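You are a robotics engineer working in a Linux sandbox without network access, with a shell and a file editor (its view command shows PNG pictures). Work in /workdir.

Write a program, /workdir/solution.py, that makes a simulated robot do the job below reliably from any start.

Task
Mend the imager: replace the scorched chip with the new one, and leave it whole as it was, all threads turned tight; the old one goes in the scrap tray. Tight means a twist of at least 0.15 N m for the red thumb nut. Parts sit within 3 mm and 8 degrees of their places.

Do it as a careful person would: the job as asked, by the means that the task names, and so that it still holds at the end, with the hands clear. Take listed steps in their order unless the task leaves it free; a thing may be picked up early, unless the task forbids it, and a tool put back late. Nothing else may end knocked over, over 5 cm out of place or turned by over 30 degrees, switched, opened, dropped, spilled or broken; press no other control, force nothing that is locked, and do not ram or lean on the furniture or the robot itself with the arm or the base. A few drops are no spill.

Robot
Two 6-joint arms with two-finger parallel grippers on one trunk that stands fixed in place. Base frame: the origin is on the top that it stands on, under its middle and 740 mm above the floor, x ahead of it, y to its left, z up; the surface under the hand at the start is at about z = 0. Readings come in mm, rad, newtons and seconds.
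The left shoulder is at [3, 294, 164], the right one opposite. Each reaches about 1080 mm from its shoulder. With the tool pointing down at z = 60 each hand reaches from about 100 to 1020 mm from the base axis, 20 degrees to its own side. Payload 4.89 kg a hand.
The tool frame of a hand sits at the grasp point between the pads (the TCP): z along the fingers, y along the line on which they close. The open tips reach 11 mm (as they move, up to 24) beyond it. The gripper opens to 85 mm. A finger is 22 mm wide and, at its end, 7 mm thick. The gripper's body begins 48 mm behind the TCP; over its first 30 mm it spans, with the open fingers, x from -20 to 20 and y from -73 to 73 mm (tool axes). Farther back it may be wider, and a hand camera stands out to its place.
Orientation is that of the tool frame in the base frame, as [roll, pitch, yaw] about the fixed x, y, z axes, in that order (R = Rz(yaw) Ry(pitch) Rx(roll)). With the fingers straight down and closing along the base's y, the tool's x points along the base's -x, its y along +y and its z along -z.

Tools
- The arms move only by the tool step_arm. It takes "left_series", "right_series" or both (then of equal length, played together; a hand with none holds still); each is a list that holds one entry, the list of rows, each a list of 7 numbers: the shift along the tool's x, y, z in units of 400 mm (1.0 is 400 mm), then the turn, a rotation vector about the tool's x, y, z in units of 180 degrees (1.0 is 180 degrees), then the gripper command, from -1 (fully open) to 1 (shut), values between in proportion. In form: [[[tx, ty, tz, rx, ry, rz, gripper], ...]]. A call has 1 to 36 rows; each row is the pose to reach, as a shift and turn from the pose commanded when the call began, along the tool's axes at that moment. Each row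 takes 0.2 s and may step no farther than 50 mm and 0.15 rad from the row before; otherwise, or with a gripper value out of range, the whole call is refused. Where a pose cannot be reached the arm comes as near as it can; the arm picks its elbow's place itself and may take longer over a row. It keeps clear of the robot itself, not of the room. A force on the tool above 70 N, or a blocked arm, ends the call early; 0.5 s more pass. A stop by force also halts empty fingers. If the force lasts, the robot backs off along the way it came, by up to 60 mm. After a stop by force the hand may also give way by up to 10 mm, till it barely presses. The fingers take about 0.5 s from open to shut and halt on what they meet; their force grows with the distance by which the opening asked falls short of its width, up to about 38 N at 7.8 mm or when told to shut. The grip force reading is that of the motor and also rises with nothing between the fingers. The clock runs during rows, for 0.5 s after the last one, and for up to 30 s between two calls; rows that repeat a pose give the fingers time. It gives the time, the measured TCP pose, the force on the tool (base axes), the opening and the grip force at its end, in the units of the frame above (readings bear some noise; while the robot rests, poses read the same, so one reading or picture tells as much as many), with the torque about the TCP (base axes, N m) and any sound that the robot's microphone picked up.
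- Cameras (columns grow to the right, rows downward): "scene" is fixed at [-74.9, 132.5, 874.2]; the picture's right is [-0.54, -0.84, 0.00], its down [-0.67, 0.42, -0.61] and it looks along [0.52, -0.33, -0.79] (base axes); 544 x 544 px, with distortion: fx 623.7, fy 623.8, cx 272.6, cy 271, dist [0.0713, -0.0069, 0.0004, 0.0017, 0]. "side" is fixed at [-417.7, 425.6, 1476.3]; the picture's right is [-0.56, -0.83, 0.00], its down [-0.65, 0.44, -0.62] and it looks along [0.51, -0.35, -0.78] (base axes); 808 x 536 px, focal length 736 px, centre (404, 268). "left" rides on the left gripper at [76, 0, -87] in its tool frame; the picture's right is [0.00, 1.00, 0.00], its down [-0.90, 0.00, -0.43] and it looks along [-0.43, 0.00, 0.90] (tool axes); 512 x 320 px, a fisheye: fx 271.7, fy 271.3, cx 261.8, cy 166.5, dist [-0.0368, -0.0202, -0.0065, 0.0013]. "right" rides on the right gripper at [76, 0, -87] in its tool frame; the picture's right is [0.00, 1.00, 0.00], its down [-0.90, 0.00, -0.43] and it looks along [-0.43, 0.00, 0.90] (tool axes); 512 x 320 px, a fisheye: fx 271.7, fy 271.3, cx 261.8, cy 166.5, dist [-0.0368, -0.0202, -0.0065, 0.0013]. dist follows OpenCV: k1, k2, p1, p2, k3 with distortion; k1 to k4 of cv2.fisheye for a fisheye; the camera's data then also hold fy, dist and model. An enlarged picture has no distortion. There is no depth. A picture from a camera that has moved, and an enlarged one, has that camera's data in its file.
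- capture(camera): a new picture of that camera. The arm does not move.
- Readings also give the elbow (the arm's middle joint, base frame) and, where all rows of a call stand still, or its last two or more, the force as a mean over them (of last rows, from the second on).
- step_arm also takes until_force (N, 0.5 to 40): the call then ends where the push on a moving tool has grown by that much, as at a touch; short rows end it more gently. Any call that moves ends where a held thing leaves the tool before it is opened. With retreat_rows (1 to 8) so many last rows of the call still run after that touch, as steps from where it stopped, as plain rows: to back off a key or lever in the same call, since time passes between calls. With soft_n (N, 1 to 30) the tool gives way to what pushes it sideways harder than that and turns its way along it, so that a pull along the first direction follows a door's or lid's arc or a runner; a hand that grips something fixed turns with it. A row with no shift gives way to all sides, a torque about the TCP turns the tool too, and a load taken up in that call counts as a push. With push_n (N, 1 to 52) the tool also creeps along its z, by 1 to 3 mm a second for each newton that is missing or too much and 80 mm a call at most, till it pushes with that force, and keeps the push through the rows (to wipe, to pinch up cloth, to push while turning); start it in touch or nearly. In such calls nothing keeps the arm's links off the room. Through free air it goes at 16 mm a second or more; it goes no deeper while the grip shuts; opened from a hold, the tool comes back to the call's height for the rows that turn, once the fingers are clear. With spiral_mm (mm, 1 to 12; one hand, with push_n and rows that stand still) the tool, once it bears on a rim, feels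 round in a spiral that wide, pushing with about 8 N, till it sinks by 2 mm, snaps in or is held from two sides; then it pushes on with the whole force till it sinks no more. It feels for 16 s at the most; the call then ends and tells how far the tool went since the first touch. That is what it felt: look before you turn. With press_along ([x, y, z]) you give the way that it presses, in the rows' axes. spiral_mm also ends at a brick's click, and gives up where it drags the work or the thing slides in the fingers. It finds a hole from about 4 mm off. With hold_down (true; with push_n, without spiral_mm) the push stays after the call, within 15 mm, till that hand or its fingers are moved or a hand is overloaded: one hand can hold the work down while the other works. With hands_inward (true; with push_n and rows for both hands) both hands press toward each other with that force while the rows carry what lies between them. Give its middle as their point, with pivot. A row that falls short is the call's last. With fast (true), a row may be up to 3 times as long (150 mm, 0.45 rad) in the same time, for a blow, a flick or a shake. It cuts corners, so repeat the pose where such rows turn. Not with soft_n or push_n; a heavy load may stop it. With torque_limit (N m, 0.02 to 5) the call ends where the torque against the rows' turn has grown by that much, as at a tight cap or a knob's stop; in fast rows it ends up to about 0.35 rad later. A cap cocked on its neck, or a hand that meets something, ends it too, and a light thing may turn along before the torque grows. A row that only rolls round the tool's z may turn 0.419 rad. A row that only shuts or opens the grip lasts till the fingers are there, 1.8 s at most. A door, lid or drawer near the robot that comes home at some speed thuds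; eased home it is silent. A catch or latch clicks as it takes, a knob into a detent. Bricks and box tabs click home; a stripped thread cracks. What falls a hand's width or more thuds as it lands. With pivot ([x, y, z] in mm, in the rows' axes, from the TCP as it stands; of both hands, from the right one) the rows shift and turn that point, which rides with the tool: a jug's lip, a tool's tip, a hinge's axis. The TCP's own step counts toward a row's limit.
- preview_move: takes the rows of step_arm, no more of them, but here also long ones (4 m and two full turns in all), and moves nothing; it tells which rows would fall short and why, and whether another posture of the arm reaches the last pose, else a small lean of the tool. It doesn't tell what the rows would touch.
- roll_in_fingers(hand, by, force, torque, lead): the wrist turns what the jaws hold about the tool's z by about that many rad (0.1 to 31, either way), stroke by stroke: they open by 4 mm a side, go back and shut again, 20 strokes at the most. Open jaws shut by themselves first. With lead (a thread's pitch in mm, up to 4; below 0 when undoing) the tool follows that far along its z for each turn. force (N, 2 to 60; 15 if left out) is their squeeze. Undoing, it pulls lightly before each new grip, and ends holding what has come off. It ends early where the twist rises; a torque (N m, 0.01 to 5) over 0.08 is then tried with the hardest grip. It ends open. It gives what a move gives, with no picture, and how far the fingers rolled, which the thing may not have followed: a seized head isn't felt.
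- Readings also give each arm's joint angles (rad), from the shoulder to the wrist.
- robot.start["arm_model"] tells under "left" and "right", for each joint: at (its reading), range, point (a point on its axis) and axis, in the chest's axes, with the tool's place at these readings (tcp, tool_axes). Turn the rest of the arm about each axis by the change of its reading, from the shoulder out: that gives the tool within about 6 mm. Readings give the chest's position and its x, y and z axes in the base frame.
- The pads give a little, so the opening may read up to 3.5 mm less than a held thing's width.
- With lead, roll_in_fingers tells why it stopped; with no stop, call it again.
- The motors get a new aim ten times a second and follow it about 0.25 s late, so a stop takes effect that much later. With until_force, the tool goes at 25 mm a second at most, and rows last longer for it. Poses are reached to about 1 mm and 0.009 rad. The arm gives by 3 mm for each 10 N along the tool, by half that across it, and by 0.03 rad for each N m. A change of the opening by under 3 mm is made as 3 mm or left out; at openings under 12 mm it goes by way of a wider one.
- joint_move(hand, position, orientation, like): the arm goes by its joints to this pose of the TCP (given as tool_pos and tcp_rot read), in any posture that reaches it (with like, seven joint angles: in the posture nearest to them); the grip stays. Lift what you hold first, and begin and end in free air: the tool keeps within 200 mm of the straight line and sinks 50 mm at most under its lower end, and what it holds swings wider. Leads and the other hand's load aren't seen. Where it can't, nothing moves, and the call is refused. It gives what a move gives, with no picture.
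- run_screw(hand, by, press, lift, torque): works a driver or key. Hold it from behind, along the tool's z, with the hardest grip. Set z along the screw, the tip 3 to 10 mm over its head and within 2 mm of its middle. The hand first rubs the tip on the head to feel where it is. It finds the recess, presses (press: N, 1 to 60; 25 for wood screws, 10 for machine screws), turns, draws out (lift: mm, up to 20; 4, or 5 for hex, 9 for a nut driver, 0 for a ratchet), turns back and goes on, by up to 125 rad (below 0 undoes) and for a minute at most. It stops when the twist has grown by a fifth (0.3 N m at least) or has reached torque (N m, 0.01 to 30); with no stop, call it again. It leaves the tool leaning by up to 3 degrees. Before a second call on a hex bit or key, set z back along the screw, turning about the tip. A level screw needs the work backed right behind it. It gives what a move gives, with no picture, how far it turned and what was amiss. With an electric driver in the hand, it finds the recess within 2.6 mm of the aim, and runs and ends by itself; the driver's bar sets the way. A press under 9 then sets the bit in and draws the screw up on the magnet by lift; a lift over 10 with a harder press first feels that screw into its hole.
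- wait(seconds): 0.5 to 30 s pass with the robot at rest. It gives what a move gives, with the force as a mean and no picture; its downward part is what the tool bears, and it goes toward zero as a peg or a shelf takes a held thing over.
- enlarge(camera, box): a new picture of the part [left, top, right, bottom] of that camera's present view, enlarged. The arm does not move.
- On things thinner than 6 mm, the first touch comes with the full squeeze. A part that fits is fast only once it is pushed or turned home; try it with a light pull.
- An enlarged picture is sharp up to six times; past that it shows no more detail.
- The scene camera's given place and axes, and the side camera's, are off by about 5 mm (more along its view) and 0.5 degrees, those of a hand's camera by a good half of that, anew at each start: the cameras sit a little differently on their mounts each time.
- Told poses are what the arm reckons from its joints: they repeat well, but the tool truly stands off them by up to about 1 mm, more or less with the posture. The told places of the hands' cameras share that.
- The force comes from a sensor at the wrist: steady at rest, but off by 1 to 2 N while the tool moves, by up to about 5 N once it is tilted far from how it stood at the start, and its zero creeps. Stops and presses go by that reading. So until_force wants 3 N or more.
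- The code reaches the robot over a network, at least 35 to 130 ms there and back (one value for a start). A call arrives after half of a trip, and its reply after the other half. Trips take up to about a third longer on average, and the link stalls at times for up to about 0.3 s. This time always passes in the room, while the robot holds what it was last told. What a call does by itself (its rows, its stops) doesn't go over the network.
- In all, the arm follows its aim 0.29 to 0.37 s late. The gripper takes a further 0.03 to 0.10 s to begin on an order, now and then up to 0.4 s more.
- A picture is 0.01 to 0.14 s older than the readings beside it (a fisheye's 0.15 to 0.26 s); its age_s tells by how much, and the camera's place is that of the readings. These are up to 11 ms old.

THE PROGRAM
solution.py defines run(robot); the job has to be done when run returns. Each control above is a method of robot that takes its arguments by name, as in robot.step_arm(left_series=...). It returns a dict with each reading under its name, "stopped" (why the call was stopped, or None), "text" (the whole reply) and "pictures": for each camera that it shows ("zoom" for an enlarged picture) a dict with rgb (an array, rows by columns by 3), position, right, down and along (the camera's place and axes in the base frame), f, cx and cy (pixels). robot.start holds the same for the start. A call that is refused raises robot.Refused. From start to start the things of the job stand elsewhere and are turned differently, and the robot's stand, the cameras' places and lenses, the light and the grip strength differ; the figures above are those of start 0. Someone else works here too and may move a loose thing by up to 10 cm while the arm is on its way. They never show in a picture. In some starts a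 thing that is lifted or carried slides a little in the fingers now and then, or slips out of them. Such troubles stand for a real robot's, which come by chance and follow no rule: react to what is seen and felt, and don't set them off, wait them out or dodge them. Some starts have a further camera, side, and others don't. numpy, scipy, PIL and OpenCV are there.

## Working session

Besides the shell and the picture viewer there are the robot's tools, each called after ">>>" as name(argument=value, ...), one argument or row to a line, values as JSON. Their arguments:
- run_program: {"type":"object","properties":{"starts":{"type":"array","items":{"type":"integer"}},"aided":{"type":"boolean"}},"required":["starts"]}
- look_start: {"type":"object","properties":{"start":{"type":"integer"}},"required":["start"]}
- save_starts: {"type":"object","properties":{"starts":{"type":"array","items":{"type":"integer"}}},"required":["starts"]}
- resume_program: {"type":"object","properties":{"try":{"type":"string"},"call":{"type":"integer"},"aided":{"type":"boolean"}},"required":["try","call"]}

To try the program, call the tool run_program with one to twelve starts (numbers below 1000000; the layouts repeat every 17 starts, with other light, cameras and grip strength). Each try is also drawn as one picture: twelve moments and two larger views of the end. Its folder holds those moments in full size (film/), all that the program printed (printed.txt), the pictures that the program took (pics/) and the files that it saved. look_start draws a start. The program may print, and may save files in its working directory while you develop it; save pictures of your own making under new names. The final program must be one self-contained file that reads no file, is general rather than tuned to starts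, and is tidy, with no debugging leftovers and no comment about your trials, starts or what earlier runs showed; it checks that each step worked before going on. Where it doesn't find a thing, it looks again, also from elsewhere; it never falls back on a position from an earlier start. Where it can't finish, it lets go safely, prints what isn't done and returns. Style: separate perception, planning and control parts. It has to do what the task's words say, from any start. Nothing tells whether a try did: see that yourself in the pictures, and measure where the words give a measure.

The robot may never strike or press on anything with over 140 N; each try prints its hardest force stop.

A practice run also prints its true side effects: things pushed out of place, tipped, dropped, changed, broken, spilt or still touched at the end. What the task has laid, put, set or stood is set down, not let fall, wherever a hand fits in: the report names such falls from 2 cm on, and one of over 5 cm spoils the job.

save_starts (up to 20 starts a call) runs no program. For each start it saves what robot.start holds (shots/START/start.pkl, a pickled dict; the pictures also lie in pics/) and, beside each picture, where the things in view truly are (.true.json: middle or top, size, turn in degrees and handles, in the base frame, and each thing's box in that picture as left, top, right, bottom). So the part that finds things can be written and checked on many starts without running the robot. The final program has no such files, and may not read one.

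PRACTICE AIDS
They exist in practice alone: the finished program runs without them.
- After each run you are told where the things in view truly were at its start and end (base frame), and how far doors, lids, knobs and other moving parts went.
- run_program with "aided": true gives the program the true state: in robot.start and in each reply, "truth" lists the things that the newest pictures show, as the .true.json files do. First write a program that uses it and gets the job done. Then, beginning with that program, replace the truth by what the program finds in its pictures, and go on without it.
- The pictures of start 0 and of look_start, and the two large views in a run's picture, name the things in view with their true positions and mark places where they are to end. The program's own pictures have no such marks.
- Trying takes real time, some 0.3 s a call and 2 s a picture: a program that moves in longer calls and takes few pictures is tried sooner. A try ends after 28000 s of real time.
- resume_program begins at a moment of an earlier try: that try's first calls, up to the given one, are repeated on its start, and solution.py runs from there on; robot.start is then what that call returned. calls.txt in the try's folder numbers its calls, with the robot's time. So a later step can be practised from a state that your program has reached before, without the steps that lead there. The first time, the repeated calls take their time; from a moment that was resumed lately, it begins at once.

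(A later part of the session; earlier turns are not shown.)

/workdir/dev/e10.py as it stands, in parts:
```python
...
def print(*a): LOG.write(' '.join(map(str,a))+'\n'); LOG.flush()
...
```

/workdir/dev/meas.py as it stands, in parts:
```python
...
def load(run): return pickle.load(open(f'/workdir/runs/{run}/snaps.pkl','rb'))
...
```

```bash
cd /workdir; sed 's/right_//g' runs/011_start15/log.txt | cut -c1-330
```

```text
arrive [-0.5 -0.  -0.9] [ 4. -2. -0.]
hold [-0.4 -0.  -0.8] [ 4. -2. -0.]
hold [-0.4 -0.  -0.8] [ 4. -2. -0.]
hold [-0.4 -0.  -0.8] [ 4. -2. -0.]
up [-0.5 -0.1 -0.7] [ 4. -2. -0.]
down [-0.1  0.   0. ] [ 4. -2. -0.]
up [-0.4  0.  -0.6] [ 4. -2. -0.]
down [-0.4  0.  -0.1] [ 4. -2. -0.]
up [-0.5 -0.1 -0.5] [ 4. -2. -0.]
down [-0.5 -0.1 -0.4] [ 4. -2. -0.]
up [-0.5 -0.3 -0.2] [ 4. -2. -0.]
down [-0.5  0.   0. ] [ 4. -2. -0.]
up [-0.5  0.  -0.5] [ 4. -2. -0.]
down [-0.3 -0.1 -0.6] [ 4. -2. -0.]
slow up [-0.4 -0.1 -0.3] [ 4. -2. -0.]
slow down [ 0.3  0.2 -0.7] [ 4. -2. -0.]
slow up [ 0.1  0.1 -0.7] [ 4. -2. -0.]
slow down [0.2 0.2 0. ] [ 4. -2. -0.]
slow up [ 0.   0.2 -0.2] [ 4. -2. -0.]
slow down [ 0.3  0.6 -0.1] [ 4. -2. -0.]
step 0 [ 0.   0.6 -0.1] [ 4. -2. -0.]
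step 0 [-0.3  0.6 -0.1] [ 4. -2. -0.]
step 0 [-0.2 -0.4 -0.2] [ 4. -2. -0.]
step 0 [-0.1 -0.2 -0.2] [ 4. -2. -0.]
step 0 [-0.3 -0.1 -0.2] [ 4. -2. -0.]
step 0 [-0.6 -0.1 -0.2] [ 4. -2. -0.]
step 1 [ 0.1 -0.2 -0.5] [ 4. -2. -0.]
step 1 [ 0.1 -0.5 -0.5] [ 4. -2. -0.]
step 1 [-0.4  0.  -0.4] [ 4. -2. -0.]
step 1 [-0.4 -0.3 -0.4] [ 4. -2. -0.]
step 1 [-0.4 -0.6 -0.4] [ 4. -2. -0.]
step 1 [ 0.5 -0.4 -0.2] [ 4. -2. -0.]
servo [ 0.1  0.2 -0.5] [0.1 0.1 0.5] [ 0.1  0.  -0.3] [ 0.1  0.  -0.3] [-0.4 -0.3  0.2] then down [ -0.4  -0.3 -10. ]
servo [0.2 0.  0. ] [0.2 0.1 0. ] [0.2 0.1 0. ] [-0.6 -0.4 -0.1] [ 0.2  0.  -0.1] then down [  0.1   0.1 -10.5]
servo [ 0.2 -0.4 -0.2] [-0.4  0.5 -0.5] [ 0.1 -0.2  0.8] [ 0.1 -0.4 -0.3] [-0.4  0.6 -0.3] then down [-0.5  0.4 -9.7]
servo [-0.2  0.2 -0.6] [ 0.  -0.1  0.4] [ 0.  -0.1  0.4] [ 0.   0.  -0.7] [-0.1  0.2  0.6] then down [-0.2 -0.1 -9.4]
servo [ 0.2  0.2 -0.8] [0.2 0.1 0.6] [-0.6 -0.2  0.5] [ 0.3  0.1 -0.5] [ 0.3  0.1 -0.4] then down [  0.1   0.  -10.3]
dither [-0.6 -0.1 -0.8] [-0.4  0.2 -0.9] [ 2.  2. -0.]
dither [ 0.2 -0.2 -0.4] [-0.3  0.5 -0.5] [ 2.  2. -0.]
dither [-0.1  0.2 -0.5] [ 0.3  0.3 -0.6] [ 2.  2. -0.]
dither [-0.1 -0.2 -0.1] [-0.2 -0.4 -0.2] [ 2.  2. -0.]
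== shut t 129.9 p [341.8, -63.2, 130.2] r [3.14, -0.002, 2.742] F [0.22, 1.46, 0.55] T [0.03, -0.04, -0.05] gap 21.2 38.3 q7 1.0 |  
==  undo 1 t 131.3 p [341.8, -63.2, 130.2] r [3.14, -0.002, 2.838] F [0.5, -0.1, 0.39] T [0.1, -0.02, -0.04] gap 21.2 39.3 q7 0.906 |  
==  undo 2 t 132.7 p [341.8, -63.2, 130.2] r [3.14, -0.002, 2.936] F [0.12, -0.42, 0.59] T [0.09, -0.05, 0.01] gap 21.2 38.7 q7 0.806 |  
==  undo 3 t 134.2 p [341.8, -63.2, 130.2] r [3.14, -0.002, 3.042] F [0.45, -0.65, 0.34] T [0.08, 0.14, -0.04] gap 21.2 38.4 q7 0.702 |  
==  undo 4 t 135.6 p [341.8, -63.2, 130.2] r [3.138, -0.001, -3.14] F [0.36, -0.76, 0.32] T [-0.11, 0.04, 0.05] gap 21.2 38.1 q7 0.6 |  
==  undo 5 t 137.0 p [341.8, -63.2, 130.2] r [3.138, 0.0, -3.04] F [-0.17, -1.02, -0.11] T [-0.04, -0.08, 0.04] gap 21.2 38.5 q7 0.501 |  
==  undo 6 t 138.4 p [341.8, -63.2, 130.2] r [3.138, 0.0, -2.946] F [0.45, -0.45, -0.48] T [0.06, 0.08, 0.0] gap 21.2 39.0 q7 0.405 |  
==  undo 7 t 139.8 p [341.8, -63.2, 130.3] r [3.136, 0.0, -2.843] F [-0.08, -1.27, -0.23] T [0.16, -0.04, -0.01] gap 21.2 38.7 q7 0.302 |  
==  undo 8 t 141.3 p [341.8, -63.1, 130.3] r [3.136, 0.0, -2.745] F [0.1, -0.54, -0.23] T [0.08, 0.03, -0.04] gap 21.2 38.4 q7 0.204 |  
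==  undo 9 t 142.7 p [341.8, -63.1, 130.3] r [3.136, 0.0, -2.641] F [0.23, -0.95, -0.2] T [0.17, 0.04, -0.02] gap 21.2 39.5 q7 0.101 |  
==  undo 10 t 144.1 p [341.8, -63.1, 130.3] r [3.136, 0.0, -2.543] F [0.03, -0.63, -0.03] T [0.07, 0.03, -0.02] gap 21.2 39.0 q7 0.002 |  
==  undo 11 t 145.5 p [341.8, -63.1, 130.3] r [3.137, 0.002, -2.445] F [0.15, -0.7, -0.08] T [0.07, 0.04, -0.02] gap 21.2 38.7 q7 -0.096 |  
0.2 168.2 wrist_force: [0.2, -0.3, -0.3] | mean force: [0.13, -0.41, -0.52] | torque: [0.02, 0.03, 0.0] | finger_gap: 32.4 | finger_force: 0.0 | fingers rolled: 3.054 | strokes: 3 | stopped: the twist at the wrist rose to the torque asked for
      T red thumb nut [342.0, -63.0, 101.0] -132.0 0 [85.0, 117.0]
      T red thumb nut [342.0, -137.0, 101.0] -90.0 0 [85.0, 117.0]
0.25 180.1 wrist_force: [0.2, 0.0, -0.3] | mean force: [-0.05, -0.05, -0.12] | torque: [0.0, 0.04, 0.0] | finger_gap: 32.4 | finger_force: 0.0 | fingers rolled: 0.0 | strokes: 2 | stopped: the twist at the wrist rose to the torque asked for
      T red thumb nut [342.0, -63.0, 101.0] -142.0 0 [85.0, 117.0]
      T red thumb nut [342.0, -137.0, 101.0] -90.0 0 [85.0, 117.0]
0.3 192.9 wrist_force: [-0.1, 0.0, -0.2] | mean force: [0.11, -0.14, -0.31] | torque: [-0.01, 0.0, 0.0] | finger_gap: 32.4 | finger_force: 0.1 | fingers rolled: 0.122 | strokes: 2 | stopped: the twist at the wrist rose to the torque asked for
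      T red thumb nut [342.0, -63.0, 101.0] -163.0 0 [85.0, 117.0]
      T red thumb nut [342.0, -137.0, 101.0] -90.0 0 [85.0, 117.0]
0.5 206.7 wrist_force: [0.7, -0.5, -0.6] | mean force: [0.61, -0.43, -0.51] | torque: [0.06, 0.1, 0.01] | finger_gap: 32.4 | finger_force: 0.1 | fingers rolled: 0.436 | strokes: 2 | stopped: the twist at the wrist rose to the torque asked for
      T red thumb nut [342.0, -63.0, 101.0] 168.0 0 [85.0, 117.0]
      T red thumb nut [342.0, -137.0, 101.0] -90.0 0 [85.0, 117.0]
== shut t 212.7 p [341.9, -63.3, 130.0] r [3.141, 0.002, 2.735] F [0.24, -1.47, 0.25] T [0.25, -0.02, -0.08] gap 22.4 39.1 q7 1.011 |  
==  undo 1 t 214.2 p [341.8, -63.3, 129.9] r [3.14, 0.002, 2.834] F [-0.01, -0.39, -0.15] T [-0.05, 0.1, -0.26] gap 22.8 39.3 q7 0.911 |  
==  undo 2 t 215.6 p [341.8, -63.3, 129.8] r [3.138, 0.001, 2.934] F [-0.07, -0.56, -0.19] T [0.35, -0.05, -0.05] gap 22.8 38.8 q7 0.81 |  
==  undo 3 t 217.0 p [341.8, -63.3, 129.7] r [3.138, 0.002, 3.042] F [-0.06, -0.5, 0.12] T [0.24, -0.01, -0.03] gap 22.8 39.0 q7 0.702 |  
==  undo 4 t 218.4 p [341.8, -63.3, 129.7] r [3.137, 0.002, 3.14] F [-0.02, -0.6, -0.32] T [-0.1, 0.05, 0.01] gap 22.8 38.9 q7 0.602 |  
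==  undo 5 t 219.8 p [341.9, -63.3, 129.7] r [3.14, 0.006, -3.041] F [0.74, -0.18, -0.28] T [-0.18, 0.11, 0.1] gap 22.0 38.7 q7 0.503 |  
==  undo 6 t 221.2 p [341.9, -63.3, 129.6] r [3.14, 0.002, -2.939] F [0.1, -1.05, 0.29] T [0.35, -0.04, 0.11] gap 21.2 39.1 q7 0.4 |  
==  undo 7 t 222.7 p [341.9, -63.3, 129.7] r [3.14, 0.002, -2.852] F [0.35, -0.63, -0.42] T [0.17, 0.1, -0.18] gap 21.6 39.0 q7 0.312 |  
==  undo 8 t 224.1 p [341.9, -63.3, 129.7] r [3.138, 0.0, -2.749] F [0.08, -0.37, 0.49] T [-0.02, -0.02, -0.21] gap 21.6 39.1 q7 0.208 |  
==  undo 9 t 225.5 p [341.9, -63.3, 129.6] r [3.138, 0.002, -2.647] F [0.1, -0.7, -0.43] T [0.15, 0.15, -0.25] gap 21.6 38.5 q7 0.108 |  
==  undo 10 t 227.0 p [341.9, -63.3, 129.6] r [3.138, 0.0, -2.548] F [0.37, -0.13, -0.44] T [-0.03, 0.01, -0.22] gap 21.6 39.2 q7 0.007 |  
==  undo 11 t 228.4 p [341.9, -63.2, 129.6] r [3.14, -0.002, -2.447] F [-0.05, -0.43, -0.07] T [0.02, 0.02, -0.15] gap 21.6 38.5 q7 -0.093 |  
==  undo 12 t 229.8 p [341.9, -63.2, 129.6] r [3.14, -0.002, -2.346] F [0.54, -0.45, 0.11] T [-0.02, -0.06, -0.09] gap 21.6 39.3 q7 -0.194 |  
==  undo 13 t 231.2 p [341.9, -63.2, 129.6] r [3.14, 0.0, -2.246] F [-0.25, -0.41, 0.71] T [-0.01, -0.23, -0.17] gap 21.6 38.8 q7 -0.293 |  
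==  undo 14 t 232.7 p [341.9, -63.2, 129.7] r [3.14, 0.0, -2.149] F [0.23, -0.78, 0.28] T [0.08, 0.06, -0.15] gap 21.6 39.0 q7 -0.391 |  
==  undo 15 t 234.1 p [341.9, -63.2, 129.7] r [3.14, 0.0, -2.045] F [0.14, -0.76, 0.09] T [0.13, 0.1, -0.19] gap 21.6 38.1 q7 -0.494 |  
      T red thumb nut [342.0, -63.0, 101.0] -142.0 0 [85.0, 117.0]
      T red thumb nut [342.0, -137.0, 101.0] -90.0 0 [85.0, 117.0]
```

```bash
cd /workdir; for s in 0 4; do sed 's/right_//g; s/wrist_force/F/; s/finger_gap/gap/; s/| finger_force: [0-9.]*//; s/| torque: \[[^]]*\]//' runs/011_start$s/log.txt | grep -v '== pull' | grep -v '== down' | cut -c1-290; echo; done
```

```text
nut
(0, 0) [ 342.3 -137.2  143.4] -> [ 342.2 -137.7  134.7] [-1. -9.  1.] goal 135 dt 6.2 F: [-0.7, -1.1, 1.2] | mean force: [0.55, -1.95, 6.59]  | gap: 21.3  | right joints allow a turn about the tool's z of: [5.76, -0.175] | the right tool went since the first touch: [-0.2, 0.0, -0.2] | stop
(1.2, 0) [ 343.7 -137.2  142.9] -> [ 342.7 -137.6  134.6] [-2.  7.  1.] goal 135 dt 5.0 F: [0.5, -0.7, 0.9] | mean force: [0.18, 1.13, 5.92]  | gap: 21.3  | right joints allow a turn about the tool's z of: [5.76, -0.175] | the right tool went since the first touch: [-0.8, -0.4, -3.7] | sto
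(0, 1.5) [ 342.1 -136.2  143. ] -> [ 342.4 -137.7  134.9] [-1.  7.  3.] goal 135 dt 6.7 F: [0.4, -0.4, 0.7] | mean force: [-0.55, -0.73, 7.08]  | gap: 21.3  | right joints allow a turn about the tool's z of: [5.76, -0.175] | the right tool went since the first touch: [-0.2, -1.5, -4.0] | s
(-1.2, -1.2) [ 340.3 -138.7  142.7] -> [ 341.7 -137.6  134.9] [3. 2. 5.] goal 135 dt 6.3 F: [-0.5, -0.9, 0.4] | mean force: [-0.96, -1.72, 6.91]  | gap: 21.3  | right joints allow a turn about the tool's z of: [5.76, -0.175] | the right tool went since the first touch: [1.0, 0.9, -4.1] | s
(2.5, 0) [ 345.  -137.8  142.7] -> [ 341.7 -137.5  135.1] [-5.  7. -2.] goal 135 dt 9.5 F: [0.6, -0.7, 1.4] | mean force: [-0.23, -1.23, 7.32]  | gap: 21.3  | right joints allow a turn about the tool's z of: [5.76, -0.175] | the right tool went since the first touch: [-3.7, 0.1, -4.2] | st
== grip t 251.0 p [342.3, -100.6, 108.5] r [-3.142, 0.007, -1.574] F [0.13, -1.29, 0.29] T [0.17, 0.0, 0.0] gap 33.8 38.1 q7 -1.044 |  
cooler
(0, 0) [ 342.1 -100.8  126.1] -> [341.4 -99.9 108.6] [  5. -11.  -0.] goal 108.5 dt 6.5 F: [1.4, -1.5, 0.7] | mean force: [-0.16, -0.42, 5.24]  | gap: 33.8  | right joints allow a turn about the tool's z of: [4.014, -1.92] | the right tool went since the first touch: [-1.1, 0.9, 0.2] | sto
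(1.2, 0) [ 343.6 -100.3  125.9] -> [ 342.6 -100.8  108.6] [ 5. -2. -0.] goal 108.5 dt 8.9 F: [0.5, 0.3, 0.5] | mean force: [-1.02, -1.44, 5.6]  | gap: 33.8  | right joints allow a turn about the tool's z of: [4.014, -1.92] | the right tool went since the first touch: [-0.4, -0.9, -3.7] | s
(0, 1.5) [341.9 -99.1 125.9] -> [342.  -99.3 108.4] [-5. -2. 13.] goal 108.5 dt 9.2 F: [0.5, -1.5, 0.8] | mean force: [0.12, -1.51, 5.94]  | gap: 33.8  | right joints allow a turn about the tool's z of: [4.014, -1.92] | the right tool went since the first touch: [-0.4, 0.0, -3.7] | stopped
(-1.2, -1.2) [ 340.7 -101.3  125.5] -> [342.9 -99.2 108.3] [-4. 11.  4.] goal 108.5 dt 8.2 F: [-0.9, -1.5, 1.0] | mean force: [0.28, 0.27, 5.11]  | gap: 33.8  | right joints allow a turn about the tool's z of: [4.014, -1.92] | the right tool went since the first touch: [1.5, 1.4, -3.6] | s
(2.5, 0) [ 344.3 -100.6  125.4] -> [ 342.3 -100.   108.2] [-5.  2.  7.] goal 108.5 dt 5.5 F: [0.3, -0.9, 0.9] | mean force: [-0.59, -0.73, 4.76]  | gap: 33.8  | right joints allow a turn about the tool's z of: [4.014, -1.92] | the right tool went since the first touch: [-1.9, 0.5, -13.5] |
== grip t 325.2 p [342.4, -58.1, 99.0] r [-3.141, 0.0, -1.571] F [0.15, -0.89, -0.08] T [0.15, 0.02, 0.0] gap 28.1 37.4 q7 -0.96 |  
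plate
(0, 0) [342.3 -57.9 124.7] -> [341.4 -56.6  95.9] [ -5. -14.  -2.] goal 99 dt 19.1 F: [2.2, -0.5, 7.9] | mean force: [0.38, -0.55, 5.78]  | gap: 28.1  | right joints allow a turn about the tool's z of: [4.014, -2.094] | the right tool went since the first touch: [-1.1, 1.0, -2.8]
(1.2, 0) [342.6 -58.2 122.2] -> [341.5 -56.8  95.4] [ 4. -2. -2.] goal 99 dt 4.8 F: [0.2, -1.0, 0.8] | mean force: [-0.28, -0.2, 2.72]  | gap: 28.1  | right joints allow a turn about the tool's z of: [4.014, -2.094] | the right tool went since the first touch: [-0.8, 0.5, -13.7] | stopped 
(0, 1.5) [342.  -56.2 125. ] -> [342.5 -56.2  94.8] [-12.   7.  -2.] goal 99 dt 19.5 F: [-3.5, -7.7, 7.7] | mean force: [-0.04, -1.13, 5.18]  | gap: 28.1  | right joints allow a turn about the tool's z of: [4.014, -2.094] | the right tool went since the first touch: [-0.1, 0.6, -0.7]
(-1.2, -1.2) [341.9 -57.3 122.2] -> [342.  -56.3  98.9] [ 2. -6.  4.] goal 99 dt 4.2 F: [-0.1, -1.1, 0.0] | mean force: [-0.27, -0.81, 2.86]  | gap: 28.1  | right joints allow a turn about the tool's z of: [4.014, -2.094] | the right tool went since the first touch: [0.1, 0.9, -13.1] | sto
(2.5, 0) [344.9 -57.5 124.9] -> [342.1 -56.4  98. ] [-6. -7.  4.] goal 99 dt 6.2 F: [-0.2, -0.8, 0.1] | mean force: [-0.01, -0.25, 3.47]  | gap: 28.1  | right joints allow a turn about the tool's z of: [4.014, -2.094] | the right tool went since the first touch: [-3.2, 0.8, -26.1] | stoppe
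      T backing plate [342.0, -100.0, 104.0] -90.0 4 [97.0, 112.0]
== grip t 417.5 p [341.6, -100.0, 92.5] r [-3.142, -0.002, -1.576] F [0.3, -0.79, 1.7] T [0.22, 0.02, -0.01] gap 55.1 38.1 q7 -1.035 |  
board
(0, 0) [ 341.1 -100.4  119.3] -> [ 342.  -100.2   92.5] [ 4.  4. -4.] goal 92 dt 4.0 F: [0.3, -0.9, 0.3] | mean force: [0.47, -0.78, 1.82]  | gap: 55.1  | right joints allow a turn about the tool's z of: [4.014, -1.92] | the right tool went since the first touch: [0.6, 0.1, -14.0] | stoppe
(1.2, 0) [342.8 -99.8 119.5] -> [341.9 -99.1  92.4] [-3.  2. -2.] goal 92 dt 6.4 F: [0.0, -1.0, 0.4] | mean force: [-1.33, -0.6, 3.49]  | gap: 54.7  | right joints allow a turn about the tool's z of: [4.014, -1.92] | the right tool went since the first touch: [-1.0, 1.0, -14.1] | stopped i
(0, 1.5) [341.6 -99.3 119.4] -> [ 342.3 -100.2   92.6] [  7.  -5. -11.] goal 92 dt 6.1 F: [-0.2, -0.5, -0.2] | mean force: [-0.15, -1.75, 3.78]  | gap: 54.7  | right joints allow a turn about the tool's z of: [4.014, -1.92] | the right tool went since the first touch: [0.2, -1.3, 0.3] | st
(-1.2, -1.2) [ 341.1 -102.   119.6] -> [341.2 -99.5 105.2] [-24. -11.  -5.] goal 92 dt 4.1 F: [0.8, -0.6, 0.0] | mean force: [0.47, -0.33, 3.89]  | gap: 54.7  | right joints allow a turn about the tool's z of: [4.014, -1.92] | the right tool went since the first touch: [-0.1, 2.2, -11.2] |
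(2.5, 0) [ 345.4 -100.1  119.8] -> [342.3 -99.9  92.4] [24.  7. -0.] goal 92 dt 6.9 F: [0.9, -1.1, 0.6] | mean force: [-0.16, -1.28, 3.93]  | gap: 54.7  | right joints allow a turn about the tool's z of: [4.014, -1.92] | the right tool went since the first touch: [-2.9, 0.2, -23.7] | stopp
      T chip driver board [342.0, -100.0, 105.0] -90.0 0 [98.0, 111.0]
== grip t 482.6 p [342.7, -100.9, 86.2] r [3.138, 0.0, -1.572] F [0.28, -0.87, -0.44] T [0.13, 0.03, 0.0] gap 36.1 37.1 q7 -1.044 |  
frame
(0, 0) [ 342.7 -100.7  121.5] -> [ 341.3 -101.3   90.6] [ 4. -4. -2.] goal 86.5 dt 7.9 F: [1.0, -0.3, -0.3] | mean force: [-0.55, -0.83, 4.29]  | gap: 36.1  | right joints allow a turn about the tool's z of: [4.014, -1.92] | the right tool went since the first touch: [-1.3, -0.7, 0.2] | st
(1.2, 0) [ 343.1 -100.2  122.4] -> [ 342.4 -100.4   90.6] [ 5. -2.  7.] goal 86.5 dt 6.8 F: [0.4, -0.7, -0.1] | mean force: [-0.95, -0.57, 3.25]  | gap: 36.1  | right joints allow a turn about the tool's z of: [4.014, -1.92] | the right tool went since the first touch: [-0.6, -0.5, -22.1] 
(0, 1.5) [341.7 -99.4 121.5] -> [ 342.1 -100.2   90.4] [ 7. -1.  9.] goal 86.5 dt 5.7 F: [0.4, -0.7, 0.4] | mean force: [0.04, -3.07, 2.16]  | gap: 36.1  | right joints allow a turn about the tool's z of: [4.014, -1.92] | the right tool went since the first touch: [0.1, -0.4, -22.2] | stop
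(-1.2, -1.2) [ 341.3 -102.   122.3] -> [ 342.9 -100.2  112.5] [ 6.  7. -2.] goal 86.5 dt 5.9 F: [0.2, -1.1, -0.7] | mean force: [0.32, 0.97, 4.73]  | gap: 36.1  | right joints allow a turn about the tool's z of: [4.014, -1.92] | the right tool went since the first touch: [1.6, 1.2, -0.2] |
(2.5, 0) [343.8 -99.8 122.3] -> [ 341.5 -101.2  111.1] [  9. -27. -19.] goal 86.5 dt 5.1 F: [0.3, -0.7, 0.2] | mean force: [-1.95, -1.47, 4.44]  | gap: 36.1  | right joints allow a turn about the tool's z of: [4.014, -1.92] | the right tool went since the first touch: [-2.3, -1.2, -11.2] |
== grip t 549.8 p [341.8, -100.2, 79.2] r [3.138, 0.0, -1.573] F [0.47, -0.77, 0.11] T [0.08, 0.05, 0.0] gap 31.9 37.4 q7 -1.042 |  
chip
(0, 0) [ 342.1 -101.    86.6] -> [341.7 -99.7  79.5] [-0. -7. -5.] goal 79.5 dt 6.0 F: [1.5, -0.9, 0.0] | mean force: [-0.17, 0.45, 6.09]  | gap: 31.9  | right joints allow a turn about the tool's z of: [4.014, -1.92] | the right tool went since the first touch: [-0.5, 0.8, 0.2] | stopped 
(1.2, 0) [ 343.6 -100.7   86.3] -> [ 341.7 -100.4   79.2] [ 9.  4. -3.] goal 79.5 dt 7.2 F: [1.3, 0.5, 0.0] | mean force: [0.0, -0.53, 5.99]  | gap: 31.9  | right joints allow a turn about the tool's z of: [4.014, -1.92] | the right tool went since the first touch: [-1.1, 0.0, -2.1] | stop
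(0, 1.5) [342.2 -99.5  87. ] -> [ 342.1 -100.4   79.5] [ 9. -4.  2.] goal 79.5 dt 4.6 F: [0.6, 0.6, 0.0] | mean force: [-0.73, -2.81, 5.77]  | gap: 31.9  | right joints allow a turn about the tool's z of: [4.014, -1.92] | the right tool went since the first touch: [-0.3, -1.0, 0.3] | stopp
(-1.2, -1.2) [ 341.2 -101.6   86.7] -> [342.7 -99.9  79.3] [-5. 13. -7.] goal 79.5 dt 5.5 F: [-0.6, -1.0, -0.9] | mean force: [-0.55, -0.54, 5.75]  | gap: 31.9  | right joints allow a turn about the tool's z of: [4.014, -1.92] | the right tool went since the first touch: [1.0, 0.7, -2.0] |
(2.5, 0) [344.9 -99.9  86.8] -> [342.  -99.8  78.9] [-0.  6.  7.] goal 79.5 dt 8.0 F: [0.1, -0.5, 0.2] | mean force: [-0.4, -0.98, 6.2]  | gap: 31.9  | right joints allow a turn about the tool's z of: [4.014, -1.92] | the right tool went since the first touch: [-3.1, -0.4, -3.9] | stopped 
      T scorched chip [342.0, -100.0, 65.0] -90.0 0 [60.0, 71.0]

nut
(0, 0) [ 341.4 -136.5  143.8] -> [ 341.1 -136.1  135.7] [-10. -10.  -9.] goal 135 dt 5.7 F: [0.3, 2.0, 5.3] | mean force: [-0.67, 0.54, 4.77]  | gap: 22.8  | right joints allow a turn about the tool's z of: [5.76, -0.175]
(1.2, 0) [ 342.3 -137.8  140.6] -> [ 341.7 -136.3  136.1] [ 2. 21. -4.] goal 135 dt 5.7 F: [-1.2, 0.0, 6.3] | mean force: [-0.95, 0.24, 5.19]  | gap: 22.8  | right joints allow a turn about the tool's z of: [5.76, -0.175]
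(0, 1.5) [ 342.2 -135.8  140.9] -> [ 342.4 -135.7  140.3] [-1. -7. -1.] goal 135 dt 5.6 F: [-1.6, -1.3, 7.6] | mean force: [-0.09, -0.09, 5.88]  | gap: 22.8  | right joints allow a turn about the tool's z of: [5.76, -0.175]
(-1.2, -1.2) [ 339.6 -138.8  140.2] -> [ 339.5 -139.   140.2] [ 3.  2. -0.] goal 135 dt 5.6 F: [0.6, 1.2, 4.7] | mean force: [-0.15, 0.63, 5.61]  | gap: 22.8  | right joints allow a turn about the tool's z of: [5.76, -0.175]
(2.5, 0) [ 344.5 -137.9  140.3] -> [ 344.8 -137.6  140.2] [ 2. -5.  7.] goal 135 dt 5.7 F: [0.4, 1.0, 4.5] | mean force: [0.07, 0.04, 5.64]  | gap: 22.8  | right joints allow a turn about the tool's z of: [5.76, -0.175]
== grip t 242.6 p [342.3, -101.1, 108.8] r [-3.14, 0.002, -1.576] F [0.04, 0.33, 0.71] T [-0.04, -0.05, 0.0] gap 34.1 43.1 q7 -1.04 |  
cooler
(0, 0) [ 341.7 -101.2  125.9] -> [ 342.2 -101.2  108.8] [ 2.  1. -5.] goal 108.5 dt 5.7 F: [0.4, 0.7, 5.3] | mean force: [-0.18, 0.25, 3.48]  | gap: 34.1  | right joints allow a turn about the tool's z of: [4.014, -1.92]
(1.2, 0) [ 342.7 -100.4  124.1] -> [ 342.3 -100.2  108.8] [-12.   7.  -0.] goal 108.5 dt 5.7 F: [-0.6, -0.2, 5.6] | mean force: [-0.79, 0.14, 2.65]  | gap: 34.1  | right joints allow a turn about the tool's z of: [4.014, -1.92]
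(0, 1.5) [342.  -98.7 124. ] -> [ 341.7 -100.   108.8] [ 2.  4. -0.] goal 108.5 dt 5.6 F: [0.2, 0.6, 5.6] | mean force: [0.01, 0.08, 3.26]  | gap: 34.1  | right joints allow a turn about the tool's z of: [4.014, -1.92]
(-1.2, -1.2) [ 340.4 -102.   124.4] -> [ 341.2 -101.   108.5] [-0. -2. -2.] goal 108.5 dt 5.7 F: [-0.7, 0.0, 6.3] | mean force: [0.07, 0.62, 3.14]  | gap: 34.1  | right joints allow a turn about the tool's z of: [4.014, -1.92]
(2.5, 0) [ 344.4 -100.   124.2] -> [ 344.7 -100.6  122.3] [ 2.  7. -0.] goal 108.5 dt 5.7 F: [0.6, 0.7, 3.9] | mean force: [-0.45, -0.27, 5.13]  | gap: 34.1  | right joints allow a turn about the tool's z of: [4.014, -1.92]
== grip t 305.1 p [342.5, -57.6, 98.5] r [3.138, -0.004, -1.564] F [-2.03, -0.07, 0.78] T [0.04, 0.09, -0.02] gap 27.9 42.9 q7 -0.965 |  
plate
(0, 0) [342.8 -57.5 125.2] -> [342.1 -57.9  98.2] [ 7.  6. -0.] goal 99 dt 5.6 F: [-2.1, 0.0, 7.3] | mean force: [-0.48, 0.08, 2.34]  | gap: 27.9  | right joints allow a turn about the tool's z of: [4.014, -2.094]
(1.2, 0) [343.3 -58.3 121.9] -> [342.4 -57.7  98. ] [-2.  8.  2.] goal 99 dt 5.7 F: [-0.1, 0.4, 5.3] | mean force: [-0.59, 0.15, 2.69]  | gap: 27.9  | right joints allow a turn about the tool's z of: [4.014, -2.094]
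(0, 1.5) [341.8 -56.8 122.4] -> [341.6 -57.1  96.7] [-31.   6.   2.] goal 99 dt 5.7 F: [-0.3, -0.8, 5.2] | mean force: [-0.1, -0.43, 1.68]  | gap: 27.9  | right joints allow a turn about the tool's z of: [4.014, -2.094]
(-1.2, -1.2) [340.9 -59.1 123.5] -> [341.  -58.8 120.4] [-1.  2.  2.] goal 99 dt 5.7 F: [-1.3, -0.7, 5.3] | mean force: [0.11, 0.36, 5.05]  | gap: 27.9  | right joints allow a turn about the tool's z of: [4.014, -2.094]
(2.5, 0) [344.  -57.7 122. ] -> [343.6 -57.9 120.2] [ 4. -2.  2.] goal 99 dt 5.6 F: [0.7, 1.0, 4.3] | mean force: [0.11, 0.28, 5.07]  | gap: 27.9  | right joints allow a turn about the tool's z of: [4.014, -2.094]
      T backing plate [343.0, -101.0, 102.0] -90.0 3 [96.0, 108.0]
== grip t 369.6 p [341.2, -100.3, 93.4] r [-3.135, -0.004, -1.576] F [1.8, 1.64, 0.37] T [-0.01, -0.12, 0.03] gap 55.2 43.0 q7 -1.033 |  
board
(0, 0) [ 341.9 -100.6  120.5] -> [ 341.9 -100.4  112.2] [ -6. -11.   0.] goal 92 dt 5.7 F: [0.7, 1.1, 5.5] | mean force: [0.03, 0.75, 4.84]  | gap: 0.0  | right joints allow a turn about the tool's z of: [4.014, -1.92]
(1.2, 0) [ 342.5 -101.3  117.2] -> [ 342.9 -101.   112.4] [-11.   8.  -0.] goal 92 dt 5.7 F: [-0.5, 0.2, 5.7] | mean force: [-0.01, 0.65, 5.25]  | gap: 0.0  | right joints allow a turn about the tool's z of: [4.014, -1.92]
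(0, 1.5) [341.7 -99.1 117.2] -> [342.5 -98.6 111.6] [-13.   6.  -0.] goal 92 dt 5.6 F: [0.0, -0.3, 6.5] | mean force: [0.12, 0.09, 5.37]  | gap: 0.0  | right joints allow a turn about the tool's z of: [4.014, -1.92]
(-1.2, -1.2) [ 341.  -101.2  118.5] -> [ 340.5 -101.4  112.6] [ 1.  3. -0.] goal 92 dt 5.6 F: [0.5, 1.1, 5.7] | mean force: [0.48, 0.82, 5.03]  | gap: 0.0  | right joints allow a turn about the tool's z of: [4.014, -1.92]
(2.5, 0) [ 344.2 -101.4  117.1] -> [ 344.5 -100.9  112.4] [ 3.  3. -0.] goal 92 dt 5.7 F: [0.1, 1.0, 5.3] | mean force: [-0.31, 0.59, 5.33]  | gap: 0.0  | right joints allow a turn about the tool's z of: [4.014, -1.92]
      T chip driver board [341.0, -97.0, 89.0] -91.0 16 [67.0, 111.0]
== grip t 430.2 p [345.5, -99.7, 112.6] r [3.088, -0.012, -1.592] F [5.82, 1.95, 1.88] T [-0.54, 0.39, -0.67] gap 45.2 31.3 q7 -1.035 |  
frame
(0, 0) [ 341.7 -101.   122.1] -> [ 341.9 -101.   106.9] [9. 9. 2.] goal 86.5 dt 5.7 F: [-0.3, -0.5, 6.3] | mean force: [-0.17, -0.2, 3.7]  | gap: 0.0  | right joints allow a turn about the tool's z of: [4.014, -1.92]
(1.2, 0) [ 342.6 -101.   120.2] -> [ 342.7 -101.4   96. ] [ 5. -5.  2.] goal 86.5 dt 5.6 F: [-0.8, -0.8, 6.2] | mean force: [0.19, 0.02, 2.94]  | gap: 0.0  | right joints allow a turn about the tool's z of: [4.014, -1.92]
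(0, 1.5) [341.7 -99.6 120.4] -> [341.1 -99.4  96.2] [2. 2. 9.] goal 86.5 dt 5.7 F: [1.4, 0.6, 5.1] | mean force: [0.19, -0.23, 2.65]  | gap: 0.0  | right joints allow a turn about the tool's z of: [4.014, -1.92]
(-1.2, -1.2) [ 340.9 -102.1  120. ] -> [ 339.5 -103.    93.8] [-2.  4. -0.] goal 86.5 dt 5.7 F: [-0.7, 0.2, 6.4] | mean force: [-0.13, 0.25, 3.12]  | gap: 0.0  | right joints allow a turn about the tool's z of: [4.014, -1.92]
(2.5, 0) [ 344.8 -100.4  120.2] -> [ 343.7 -101.3   93.5] [-12.  15.  -0.] goal 86.5 dt 5.7 F: [1.4, 1.3, 5.8] | mean force: [-0.07, 0.08, 2.76]  | gap: 0.0  | right joints allow a turn about the tool's z of: [4.014, -1.92]
== grip t 492.4 p [342.8, -99.2, 99.3] r [-3.14, 0.0, -1.571] F [-2.73, -0.69, 5.66] T [-0.03, 0.04, 0.0] gap 0.0 29.0 q7 -1.042 |  
chip
(0, 0) [ 342.9 -101.6   93.6] -> [ 342.4 -102.1   93.8] [ -3. -13.  -6.] goal 79.5 dt 5.7 F: [-0.2, 0.6, 5.8] | mean force: [0.08, 0.82, 6.58]  | gap: 0.0  | right joints allow a turn about the tool's z of: [4.014, -1.92]
(1.2, 0) [ 342.9 -101.6   93.6] -> [ 342.3 -102.    93.9] [-3. -1. -0.] goal 79.5 dt 5.6 F: [0.7, 0.9, 5.8] | mean force: [0.27, 0.51, 6.65]  | gap: 0.0  | right joints allow a turn about the tool's z of: [4.014, -1.92]
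(0, 1.5) [ 342.9 -100.8   93.6] -> [ 342.3 -101.4   93.7] [-3. -1. -1.] goal 79.5 dt 5.7 F: [0.7, 0.8, 5.6] | mean force: [0.25, 0.15, 6.57]  | gap: 0.0  | right joints allow a turn about the tool's z of: [4.014, -1.92]
(-1.2, -1.2) [ 342.3 -101.2   93.5] -> [ 341.9 -101.8   93.7] [-2. -5. -1.] goal 79.5 dt 5.7 F: [0.8, 0.8, 5.6] | mean force: [0.67, 0.6, 6.64]  | gap: 0.0  | right joints allow a turn about the tool's z of: [4.014, -1.92]
(2.5, 0) [ 343.2 -100.9   93.5] -> [ 342.7 -101.4   93.8] [-5.  9. -1.] goal 79.5 dt 5.6 F: [-1.7, -1.2, 8.5] | mean force: [0.31, 0.5, 6.77]  | gap: 0.0  | right joints allow a turn about the tool's z of: [4.014, -1.92]
```

```bash
cd /workdir; grep '== down' runs/011_start0/log.txt | cut -c1-90; grep -n -A8 ' 369.6 s' runs/011_start4/calls.txt; grep -A8 ' 417.5 s' runs/011_start0/calls.txt;  grep -A8 ' 304.0 s' runs/010_start4/calls.txt; grep -h 'stopped' runs/011_start0/log.txt | sed 's/.*stopped/stopped/' | sort | uniq -c; cat dev/e7.py; cat runs/008_start18/printed.txt | cut -c1-220 | tail -20; ls runs/011_start4
```

```text
== down t 94.2 p [440.2, -19.6, 55.8] r [-3.139, 0.003, -0.002] F [0.3, -0.3, 0.7] T [0.05
== down t 239.0 p [440.2, -89.8, 55.8] r [3.133, 0.005, 0.002] F [0.4, -0.7, 0.6] T [0.11,
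== down t 314.5 p [409.4, 70.0, 28.8] r [3.139, -0.004, -1.57] F [0.2, -1.2, 0.5] T [0.15,
== down t 406.1 p [329.7, 199.9, 27.7] r [3.141, 0.0, -1.567] F [0.4, -0.6, 0.2] T [0.11, 
== down t 471.3 p [319.4, 50.7, 22.3] r [3.14, 0.002, -1.571] F [0.1, -0.7, 0.0] T [0.12, 
== down t 538.9 p [235.4, 59.9, 29.1] r [-3.14, -0.003, -1.572] F [0.2, -0.5, -0.1] T [0.0
== down t 605.6 p [392.7, -299.9, 30.9] r [3.141, 0.0, -1.572] F [0.8, -1.0, 0.4] T [0.14,
169:169 369.6 s step_arm
170-170 371.6 s step_arm
171-171 372.7 s step_arm
172-172 374.4 s step_arm
173-173 380.1 s step_arm
174-174 381.1 s step_arm
175-175 382.2 s step_arm
176-176 387.9 s step_arm
177-177 389.0 s step_arm
169 417.5 s step_arm
170 420.1 s step_arm
171 421.2 s step_arm
172 422.9 s step_arm
173 426.9 s step_arm
174 428.6 s step_arm
175 429.8 s step_arm
176 436.2 s step_arm
177 437.9 s step_arm
159 304.0 s step_arm
160 306.5 s step_arm
161 307.6 s step_arm
162 309.2 s step_arm
163 311.5 s step_arm
164 312.8 s step_arm
165 314.2 s step_arm
166 315.3 s step_arm
167 316.9 s step_arm
     28 stopped in row 3 (right hand): it sank and bears again, or is held from two sides; the commanded pose is now the measured one
      3 stopped in row 3 (right hand): the force on the tool changed by as much as was asked; the commanded pose now l 
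      1 stopped in row 4 (right hand): the force on the tool changed by as much as was asked; the commanded pose now l 
      2 stopped in row 5 (right hand): the force on the tool changed by as much as was asked; the commanded pose now l 
      1 stopped in row 6 (right hand): the force on the tool changed by as much as was asked; the commanded pose now l 
def run(robot):
    a=Arm(robot,'right')
    def chip(r=None):
        r=r or robot.capture(camera='right')
        for t in r['truth']:
            if t['name']=='new chip': return t
    def show(tag,t): print(tag,a.last['clock'],'hand',a.p,round(np.degrees(yaw_of(a.R))),'gap',a.gap,'chip',t and (t['centre'],t['yaw'],t['tilt']),(a.last['stopped'] or '')[:200],[l for l in a.last['text'].split('\n') if 'sound' in l or 'hear' in l])
    a.go([*a.p[:2],340]); a.go([380,-400,300]); t=chip(); show('first',t)
    spots=[(350,-480),(430,-400)]
    for i in range(5):
        t=chip()
        if t is None: a.go([380,-400,300]); t=chip()
        for k in range(3):
            c=np.array(t['centre']); y=np.radians(t['yaw'])%np.pi+np.pi*0.6+0.0; y=(np.radians(t['yaw'])-0.6*np.pi)%np.pi+0.6*np.pi
            turn_to(a,np.array([c[0],c[1],110.]),y,60); t2=chip(); 
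            if t2 and t2['centre']==t['centre']: break
            show('moved',t2); 
            if t2 is None: a.go([380,-400,300]); t2=chip()
            t=t2
        a.go([c[0],c[1],26]); a.go(gap=0,hold=3)
        r=a.go([c[0],c[1],130],step=15); show('lift',chip())
        if a.gap>20:
            r=a.go([*spots[i%2],130],step=15); show('carry',chip())
        if a.gap>20:
            r=a.go([*spots[i%2],34],step=15); r=a.go([*spots[i%2],20],step=2,until_force=4);
        a.go(gap=60,hold=2); a.go([*a.cp[:2],130])
first 3.4 hand [ 379.8 -399.7  300.1] 180 gap 85.2 chip ([344.0, -358.0, 5.0], -83.0, 0)  []
lift 13.1 hand [ 343.4 -358.1  130. ] -83 gap 32.0 chip ([344.0, -358.0, 109.0], -83.0, 0)  []
carry 15.4 hand [ 349.7 -466.3  130.3] -83 gap 0.0 chip ([348.0, -442.0, 5.0], -83.0, 0) stopped in row 9 (right hand): the held thing left the tool; the commanded pose is now the measured one ['heard: thud']
lift 25.4 hand [ 347.3 -441.9  130.3] -83 gap 32.0 chip ([347.0, -441.0, 109.0], -83.0, 0)  []
carry 27.8 hand [ 429.7 -400.   130.2] -83 gap 32.0 chip ([430.0, -399.0, 109.0], -83.0, 0)  []
lift 42.1 hand [ 429.7 -398.5  129.9] -83 gap 32.0 chip ([430.0, -399.0, 109.0], -83.0, 0)  []
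carry 44.7 hand [ 349.6 -478.9  130.2] -83 gap 32.0 chip ([350.0, -480.0, 109.0], -83.0, 0)  []
lift 59.2 hand [ 349.9 -479.8  130.2] -83 gap 32.0 chip ([350.0, -480.0, 109.0], -83.0, 0)  []
carry 61.9 hand [ 429.9 -399.7  129.3] -83 gap 32.0 chip ([430.0, -400.0, 108.0], -83.0, 0)  []
lift 76.4 hand [ 429.9 -399.9  130.4] -83 gap 32.0 chip ([430.0, -400.0, 109.0], -83.0, 0)  []
carry 79.0 hand [ 349.3 -479.7  130.1] -83 gap 32.0 chip ([350.0, -480.0, 109.0], -83.0, 0)  []
calls.txt
film
film.png
log.txt
pics
printed.txt
snaps.pkl
solution.py
v_00_plate.png
v_01_board.png
v_02_held_chip.png
```

```bash
cd /workdir; python3 -c "
import pickle,numpy as np
np.set_printoptions(suppress=True,precision=3)
s=pickle.load(open('shots/0/start.pkl','rb'))
m=s['arm_model']['right']
for k,v in m.items(): print(k,np.array(v))
"; cat dev/e6.py; for s in 12 10 14 2; do cut -c1-250 runs/007_start$s/printed.txt | head -40; done | head -90
```

```text
at [-0.448 -0.366  0.     1.895  1.529  1.573 -0.446]
range [[-2.967  2.967]
 [-1.658  1.955]
 [ 0.     0.   ]
 [ 0.035  2.862]
 [-1.152  4.765]
 [-2.967  2.967]
 [-3.054  3.054]]
point [[  60.  -420.     0. ]
 [ 119.8 -295.6    0. ]
 [ 119.8 -295.6    0. ]
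 [ -74.2 -347.7  396.8]
 [ 278.8 -517.4  413.2]
 [ 333.8 -403.   413.2]
 [ 423.9 -446.4  313.2]]
axis [[ 0.     0.     1.   ]
 [ 0.433  0.901  0.   ]
 [ 0.     0.     0.   ]
 [ 0.433  0.901  0.   ]
 [-0.433 -0.901  0.   ]
 [-0.901  0.433  0.   ]
 [-0.001 -0.002 -1.   ]]
slides [False False False False False False False]
tcp [ 423.8 -446.7  171.1]
tool_axes [[-1.     0.002  0.001]
 [ 0.002  1.    -0.002]
 [-0.001 -0.002 -1.   ]]
def tool(yaw,tilt=0.):
    return down(yaw)@Rot.from_rotvec([0,tilt,0]).as_matrix()
def run(robot):
    a=Arm(robot,'right')
    T={}
    for t in robot.start['truth']: T[t['name']]=t
    c=np.array(T['chip driver board']['centre']); yaw=np.radians(T['chip driver board']['yaw'])%(2*np.pi)
    a.go([*a.p[:2],max(a.p[2],340)]); a.go([c[0]+60,c[1]-120,340]); r=snap(robot,a,'wide',None); tr(r,('new','scrap','carrier'))
    snap(robot,a,'widez',(100,0,420,320))
    turn_to(a,np.array([c[0],c[1],170.]),yaw); snap(robot,a,'imager')
    turn_to(a,np.array([c[0],c[1],170.]),yaw-np.pi/2); snap(robot,a,'imager')
    turn_to(a,np.array([c[0]+60,c[1]-160,200.]),2*np.pi); r=snap(robot,a,'wide',None); tr(r,('new','scrap','carrier'))
    snap(robot,a,'widez',(100,0,420,320))
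    if abs(c[1]+182)<1:
      for P in ([109,-293],[214,-385]):
        rad=np.arctan2(P[1]+420,P[0]-60)
        for tilt in (0,0.35,0.6):
          for d in (0,np.pi):
            R=tool(rad+d,-tilt if d==0 else tilt)
            r=robot.preview_move(right_series=a.rows([(np.array([*P,25.])-R[:,2]*120,R,0.),(np.array([*P,25.]),R,0.)]))
            print(P,tilt,d,R[:,2].round(2),r['text'],[k for k in r])
      T new chip [234.0, -338.0, 5.0] -101.0 0 [0.0, 10.0]
      T scrap tray None -45.0 None None
      T chip carrier [346.0, -382.0, 6.0] -45.0 0 [0.0, 11.0]
      T scrap tray [449.0, -308.0, 13.0] -45.0 0 [0.0, 25.0]
      T new chip [234.0, -338.0, 5.0] -101.0 0 [0.0, 10.0]
      T scrap tray None -45.0 None None
      T chip carrier [346.0, -382.0, 6.0] -45.0 0 [0.0, 11.0]
      T scrap tray [449.0, -308.0, 13.0] -45.0 0 [0.0, 25.0]
[109, -293] 0 0 [ 0.  0. -1.] right hand would fall short: row 1, 2 (row 1: joint 6 at its end (1 is at the shoulder); short by 203.0 mm and 1.187 rad; another posture of the arm reaches the last pose) ['stopped', 'text', 'right hand would fall short
[109, -293] 0 3.141592653589793 [ 0.  0. -1.] right hand would fall short: row 1, 2 (row 1: the arm would meet the robot's body; short by 93.0 mm and 0.873 rad; no clear posture reaches the last pose from here; it does with the tool turned by [-0.262
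[109, -293] 0.35 0 [-0.12 -0.32 -0.94] right hand would fall short: row 1, 2 (row 1: joint 6 at its end (1 is at the shoulder); short by 202.0 mm and 1.204 rad; another posture of the arm reaches the last pose) ['stopped', 'text', 'right hand would f
[109, -293] 0.35 3.141592653589793 [-0.12 -0.32 -0.94] every row is in reach ['stopped', 'text', 'every row is in reach', 'truth', 'pictures']
[109, -293] 0.6 0 [-0.2  -0.53 -0.83] right hand would fall short: row 1, 2 (row 1: joint 6 at its end (1 is at the shoulder); short by 191.0 mm and 1.187 rad; another posture of the arm reaches the last pose) ['stopped', 'text', 'right hand would fa
[109, -293] 0.6 3.141592653589793 [-0.2  -0.53 -0.83] every row is in reach ['stopped', 'text', 'every row is in reach', 'truth', 'pictures']
[214, -385] 0 0 [ 0.  0. -1.] right hand would fall short: row 1, 2 (row 1: joint 6 at its end (1 is at the shoulder); short by 110.0 mm and 0.227 rad; no clear posture reaches the last pose from here; it does with the tool turned by [-0.262, 0.0, 0.
[214, -385] 0 3.141592653589793 [ 0.  0. -1.] right hand would fall short: row 1, 2 (row 1: the arm would meet the robot's body; short by 51.0 mm and 1.344 rad; no clear posture reaches the last pose from here; it does with the tool turned by [-0.367
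[214, -385] 0.35 0 [-0.33 -0.08 -0.94] right hand would fall short: row 1, 2 (row 1: joint 6 at its end (1 is at the shoulder); short by 83.0 mm and 0.401 rad; another posture of the arm reaches the last pose) ['stopped', 'text', 'right hand would fa
[214, -385] 0.35 3.141592653589793 [-0.33 -0.08 -0.94] right hand would fall short: row 2 (row 2: the arm would meet the robot's body; short by 60.0 mm and 0.0 rad; no clear posture reaches the last pose from here; it does with the tool turned by [-0
[214, -385] 0.6 0 [-0.55 -0.13 -0.83] right hand would fall short: row 1, 2 (row 1: joint 6 at its end (1 is at the shoulder); short by 81.0 mm and 0.611 rad; another posture of the arm reaches the last pose) ['stopped', 'text', 'right hand would fal
[214, -385] 0.6 3.141592653589793 [-0.55 -0.13 -0.83] every row is in reach ['stopped', 'text', 'every row is in reach', 'truth', 'pictures']
      T new chip [114.0, -267.0, 5.0] 64.0 0 [0.0, 10.0]
      T scrap tray None -45.0 None None
      T chip carrier [276.0, -311.0, 6.0] -45.0 0 [0.0, 11.0]
      T scrap tray [378.0, -237.0, 13.0] -45.0 0 [0.0, 25.0]
      T new chip [114.0, -267.0, 5.0] 64.0 0 [0.0, 10.0]
      T scrap tray None -45.0 None None
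      T chip carrier [276.0, -311.0, 6.0] -45.0 0 [0.0, 11.0]
      T scrap tray [378.0, -237.0, 13.0] -45.0 0 [0.0, 25.0]
      T new chip [231.0, -198.0, 10.0] 98.0 11 [0.0, 19.0]
      T scrap tray None -40.0 None None
      T chip carrier [276.0, -311.0, 6.0] -45.0 0 [0.0, 11.0]
      T scrap tray [124.0, -258.0, 13.0] -40.0 0 [0.0, 25.0]
      T new chip [231.0, -198.0, 10.0] 98.0 11 [0.0, 19.0]
      T scrap tray None -40.0 None None
      T chip carrier [276.0, -311.0, 6.0] -45.0 0 [0.0, 11.0]
      T scrap tray [124.0, -258.0, 13.0] -40.0 0 [0.0, 25.0]
      T new chip [132.0, -237.0, 5.0] 117.0 0 [0.0, 10.0]
      T scrap tray None -45.0 None None
      T chip carrier [346.0, -311.0, 6.0] -45.0 0 [0.0, 11.0]
      T scrap tray [449.0, -237.0, 13.0] -45.0 0 [0.0, 25.0]
      T new chip [132.0, -237.0, 5.0] 117.0 0 [0.0, 10.0]
      T scrap tray None -45.0 None None
      T chip carrier [346.0, -311.0, 6.0] -45.0 0 [0.0, 11.0]
      T scrap tray [449.0, -237.0, 13.0] -45.0 0 [0.0, 25.0]
```

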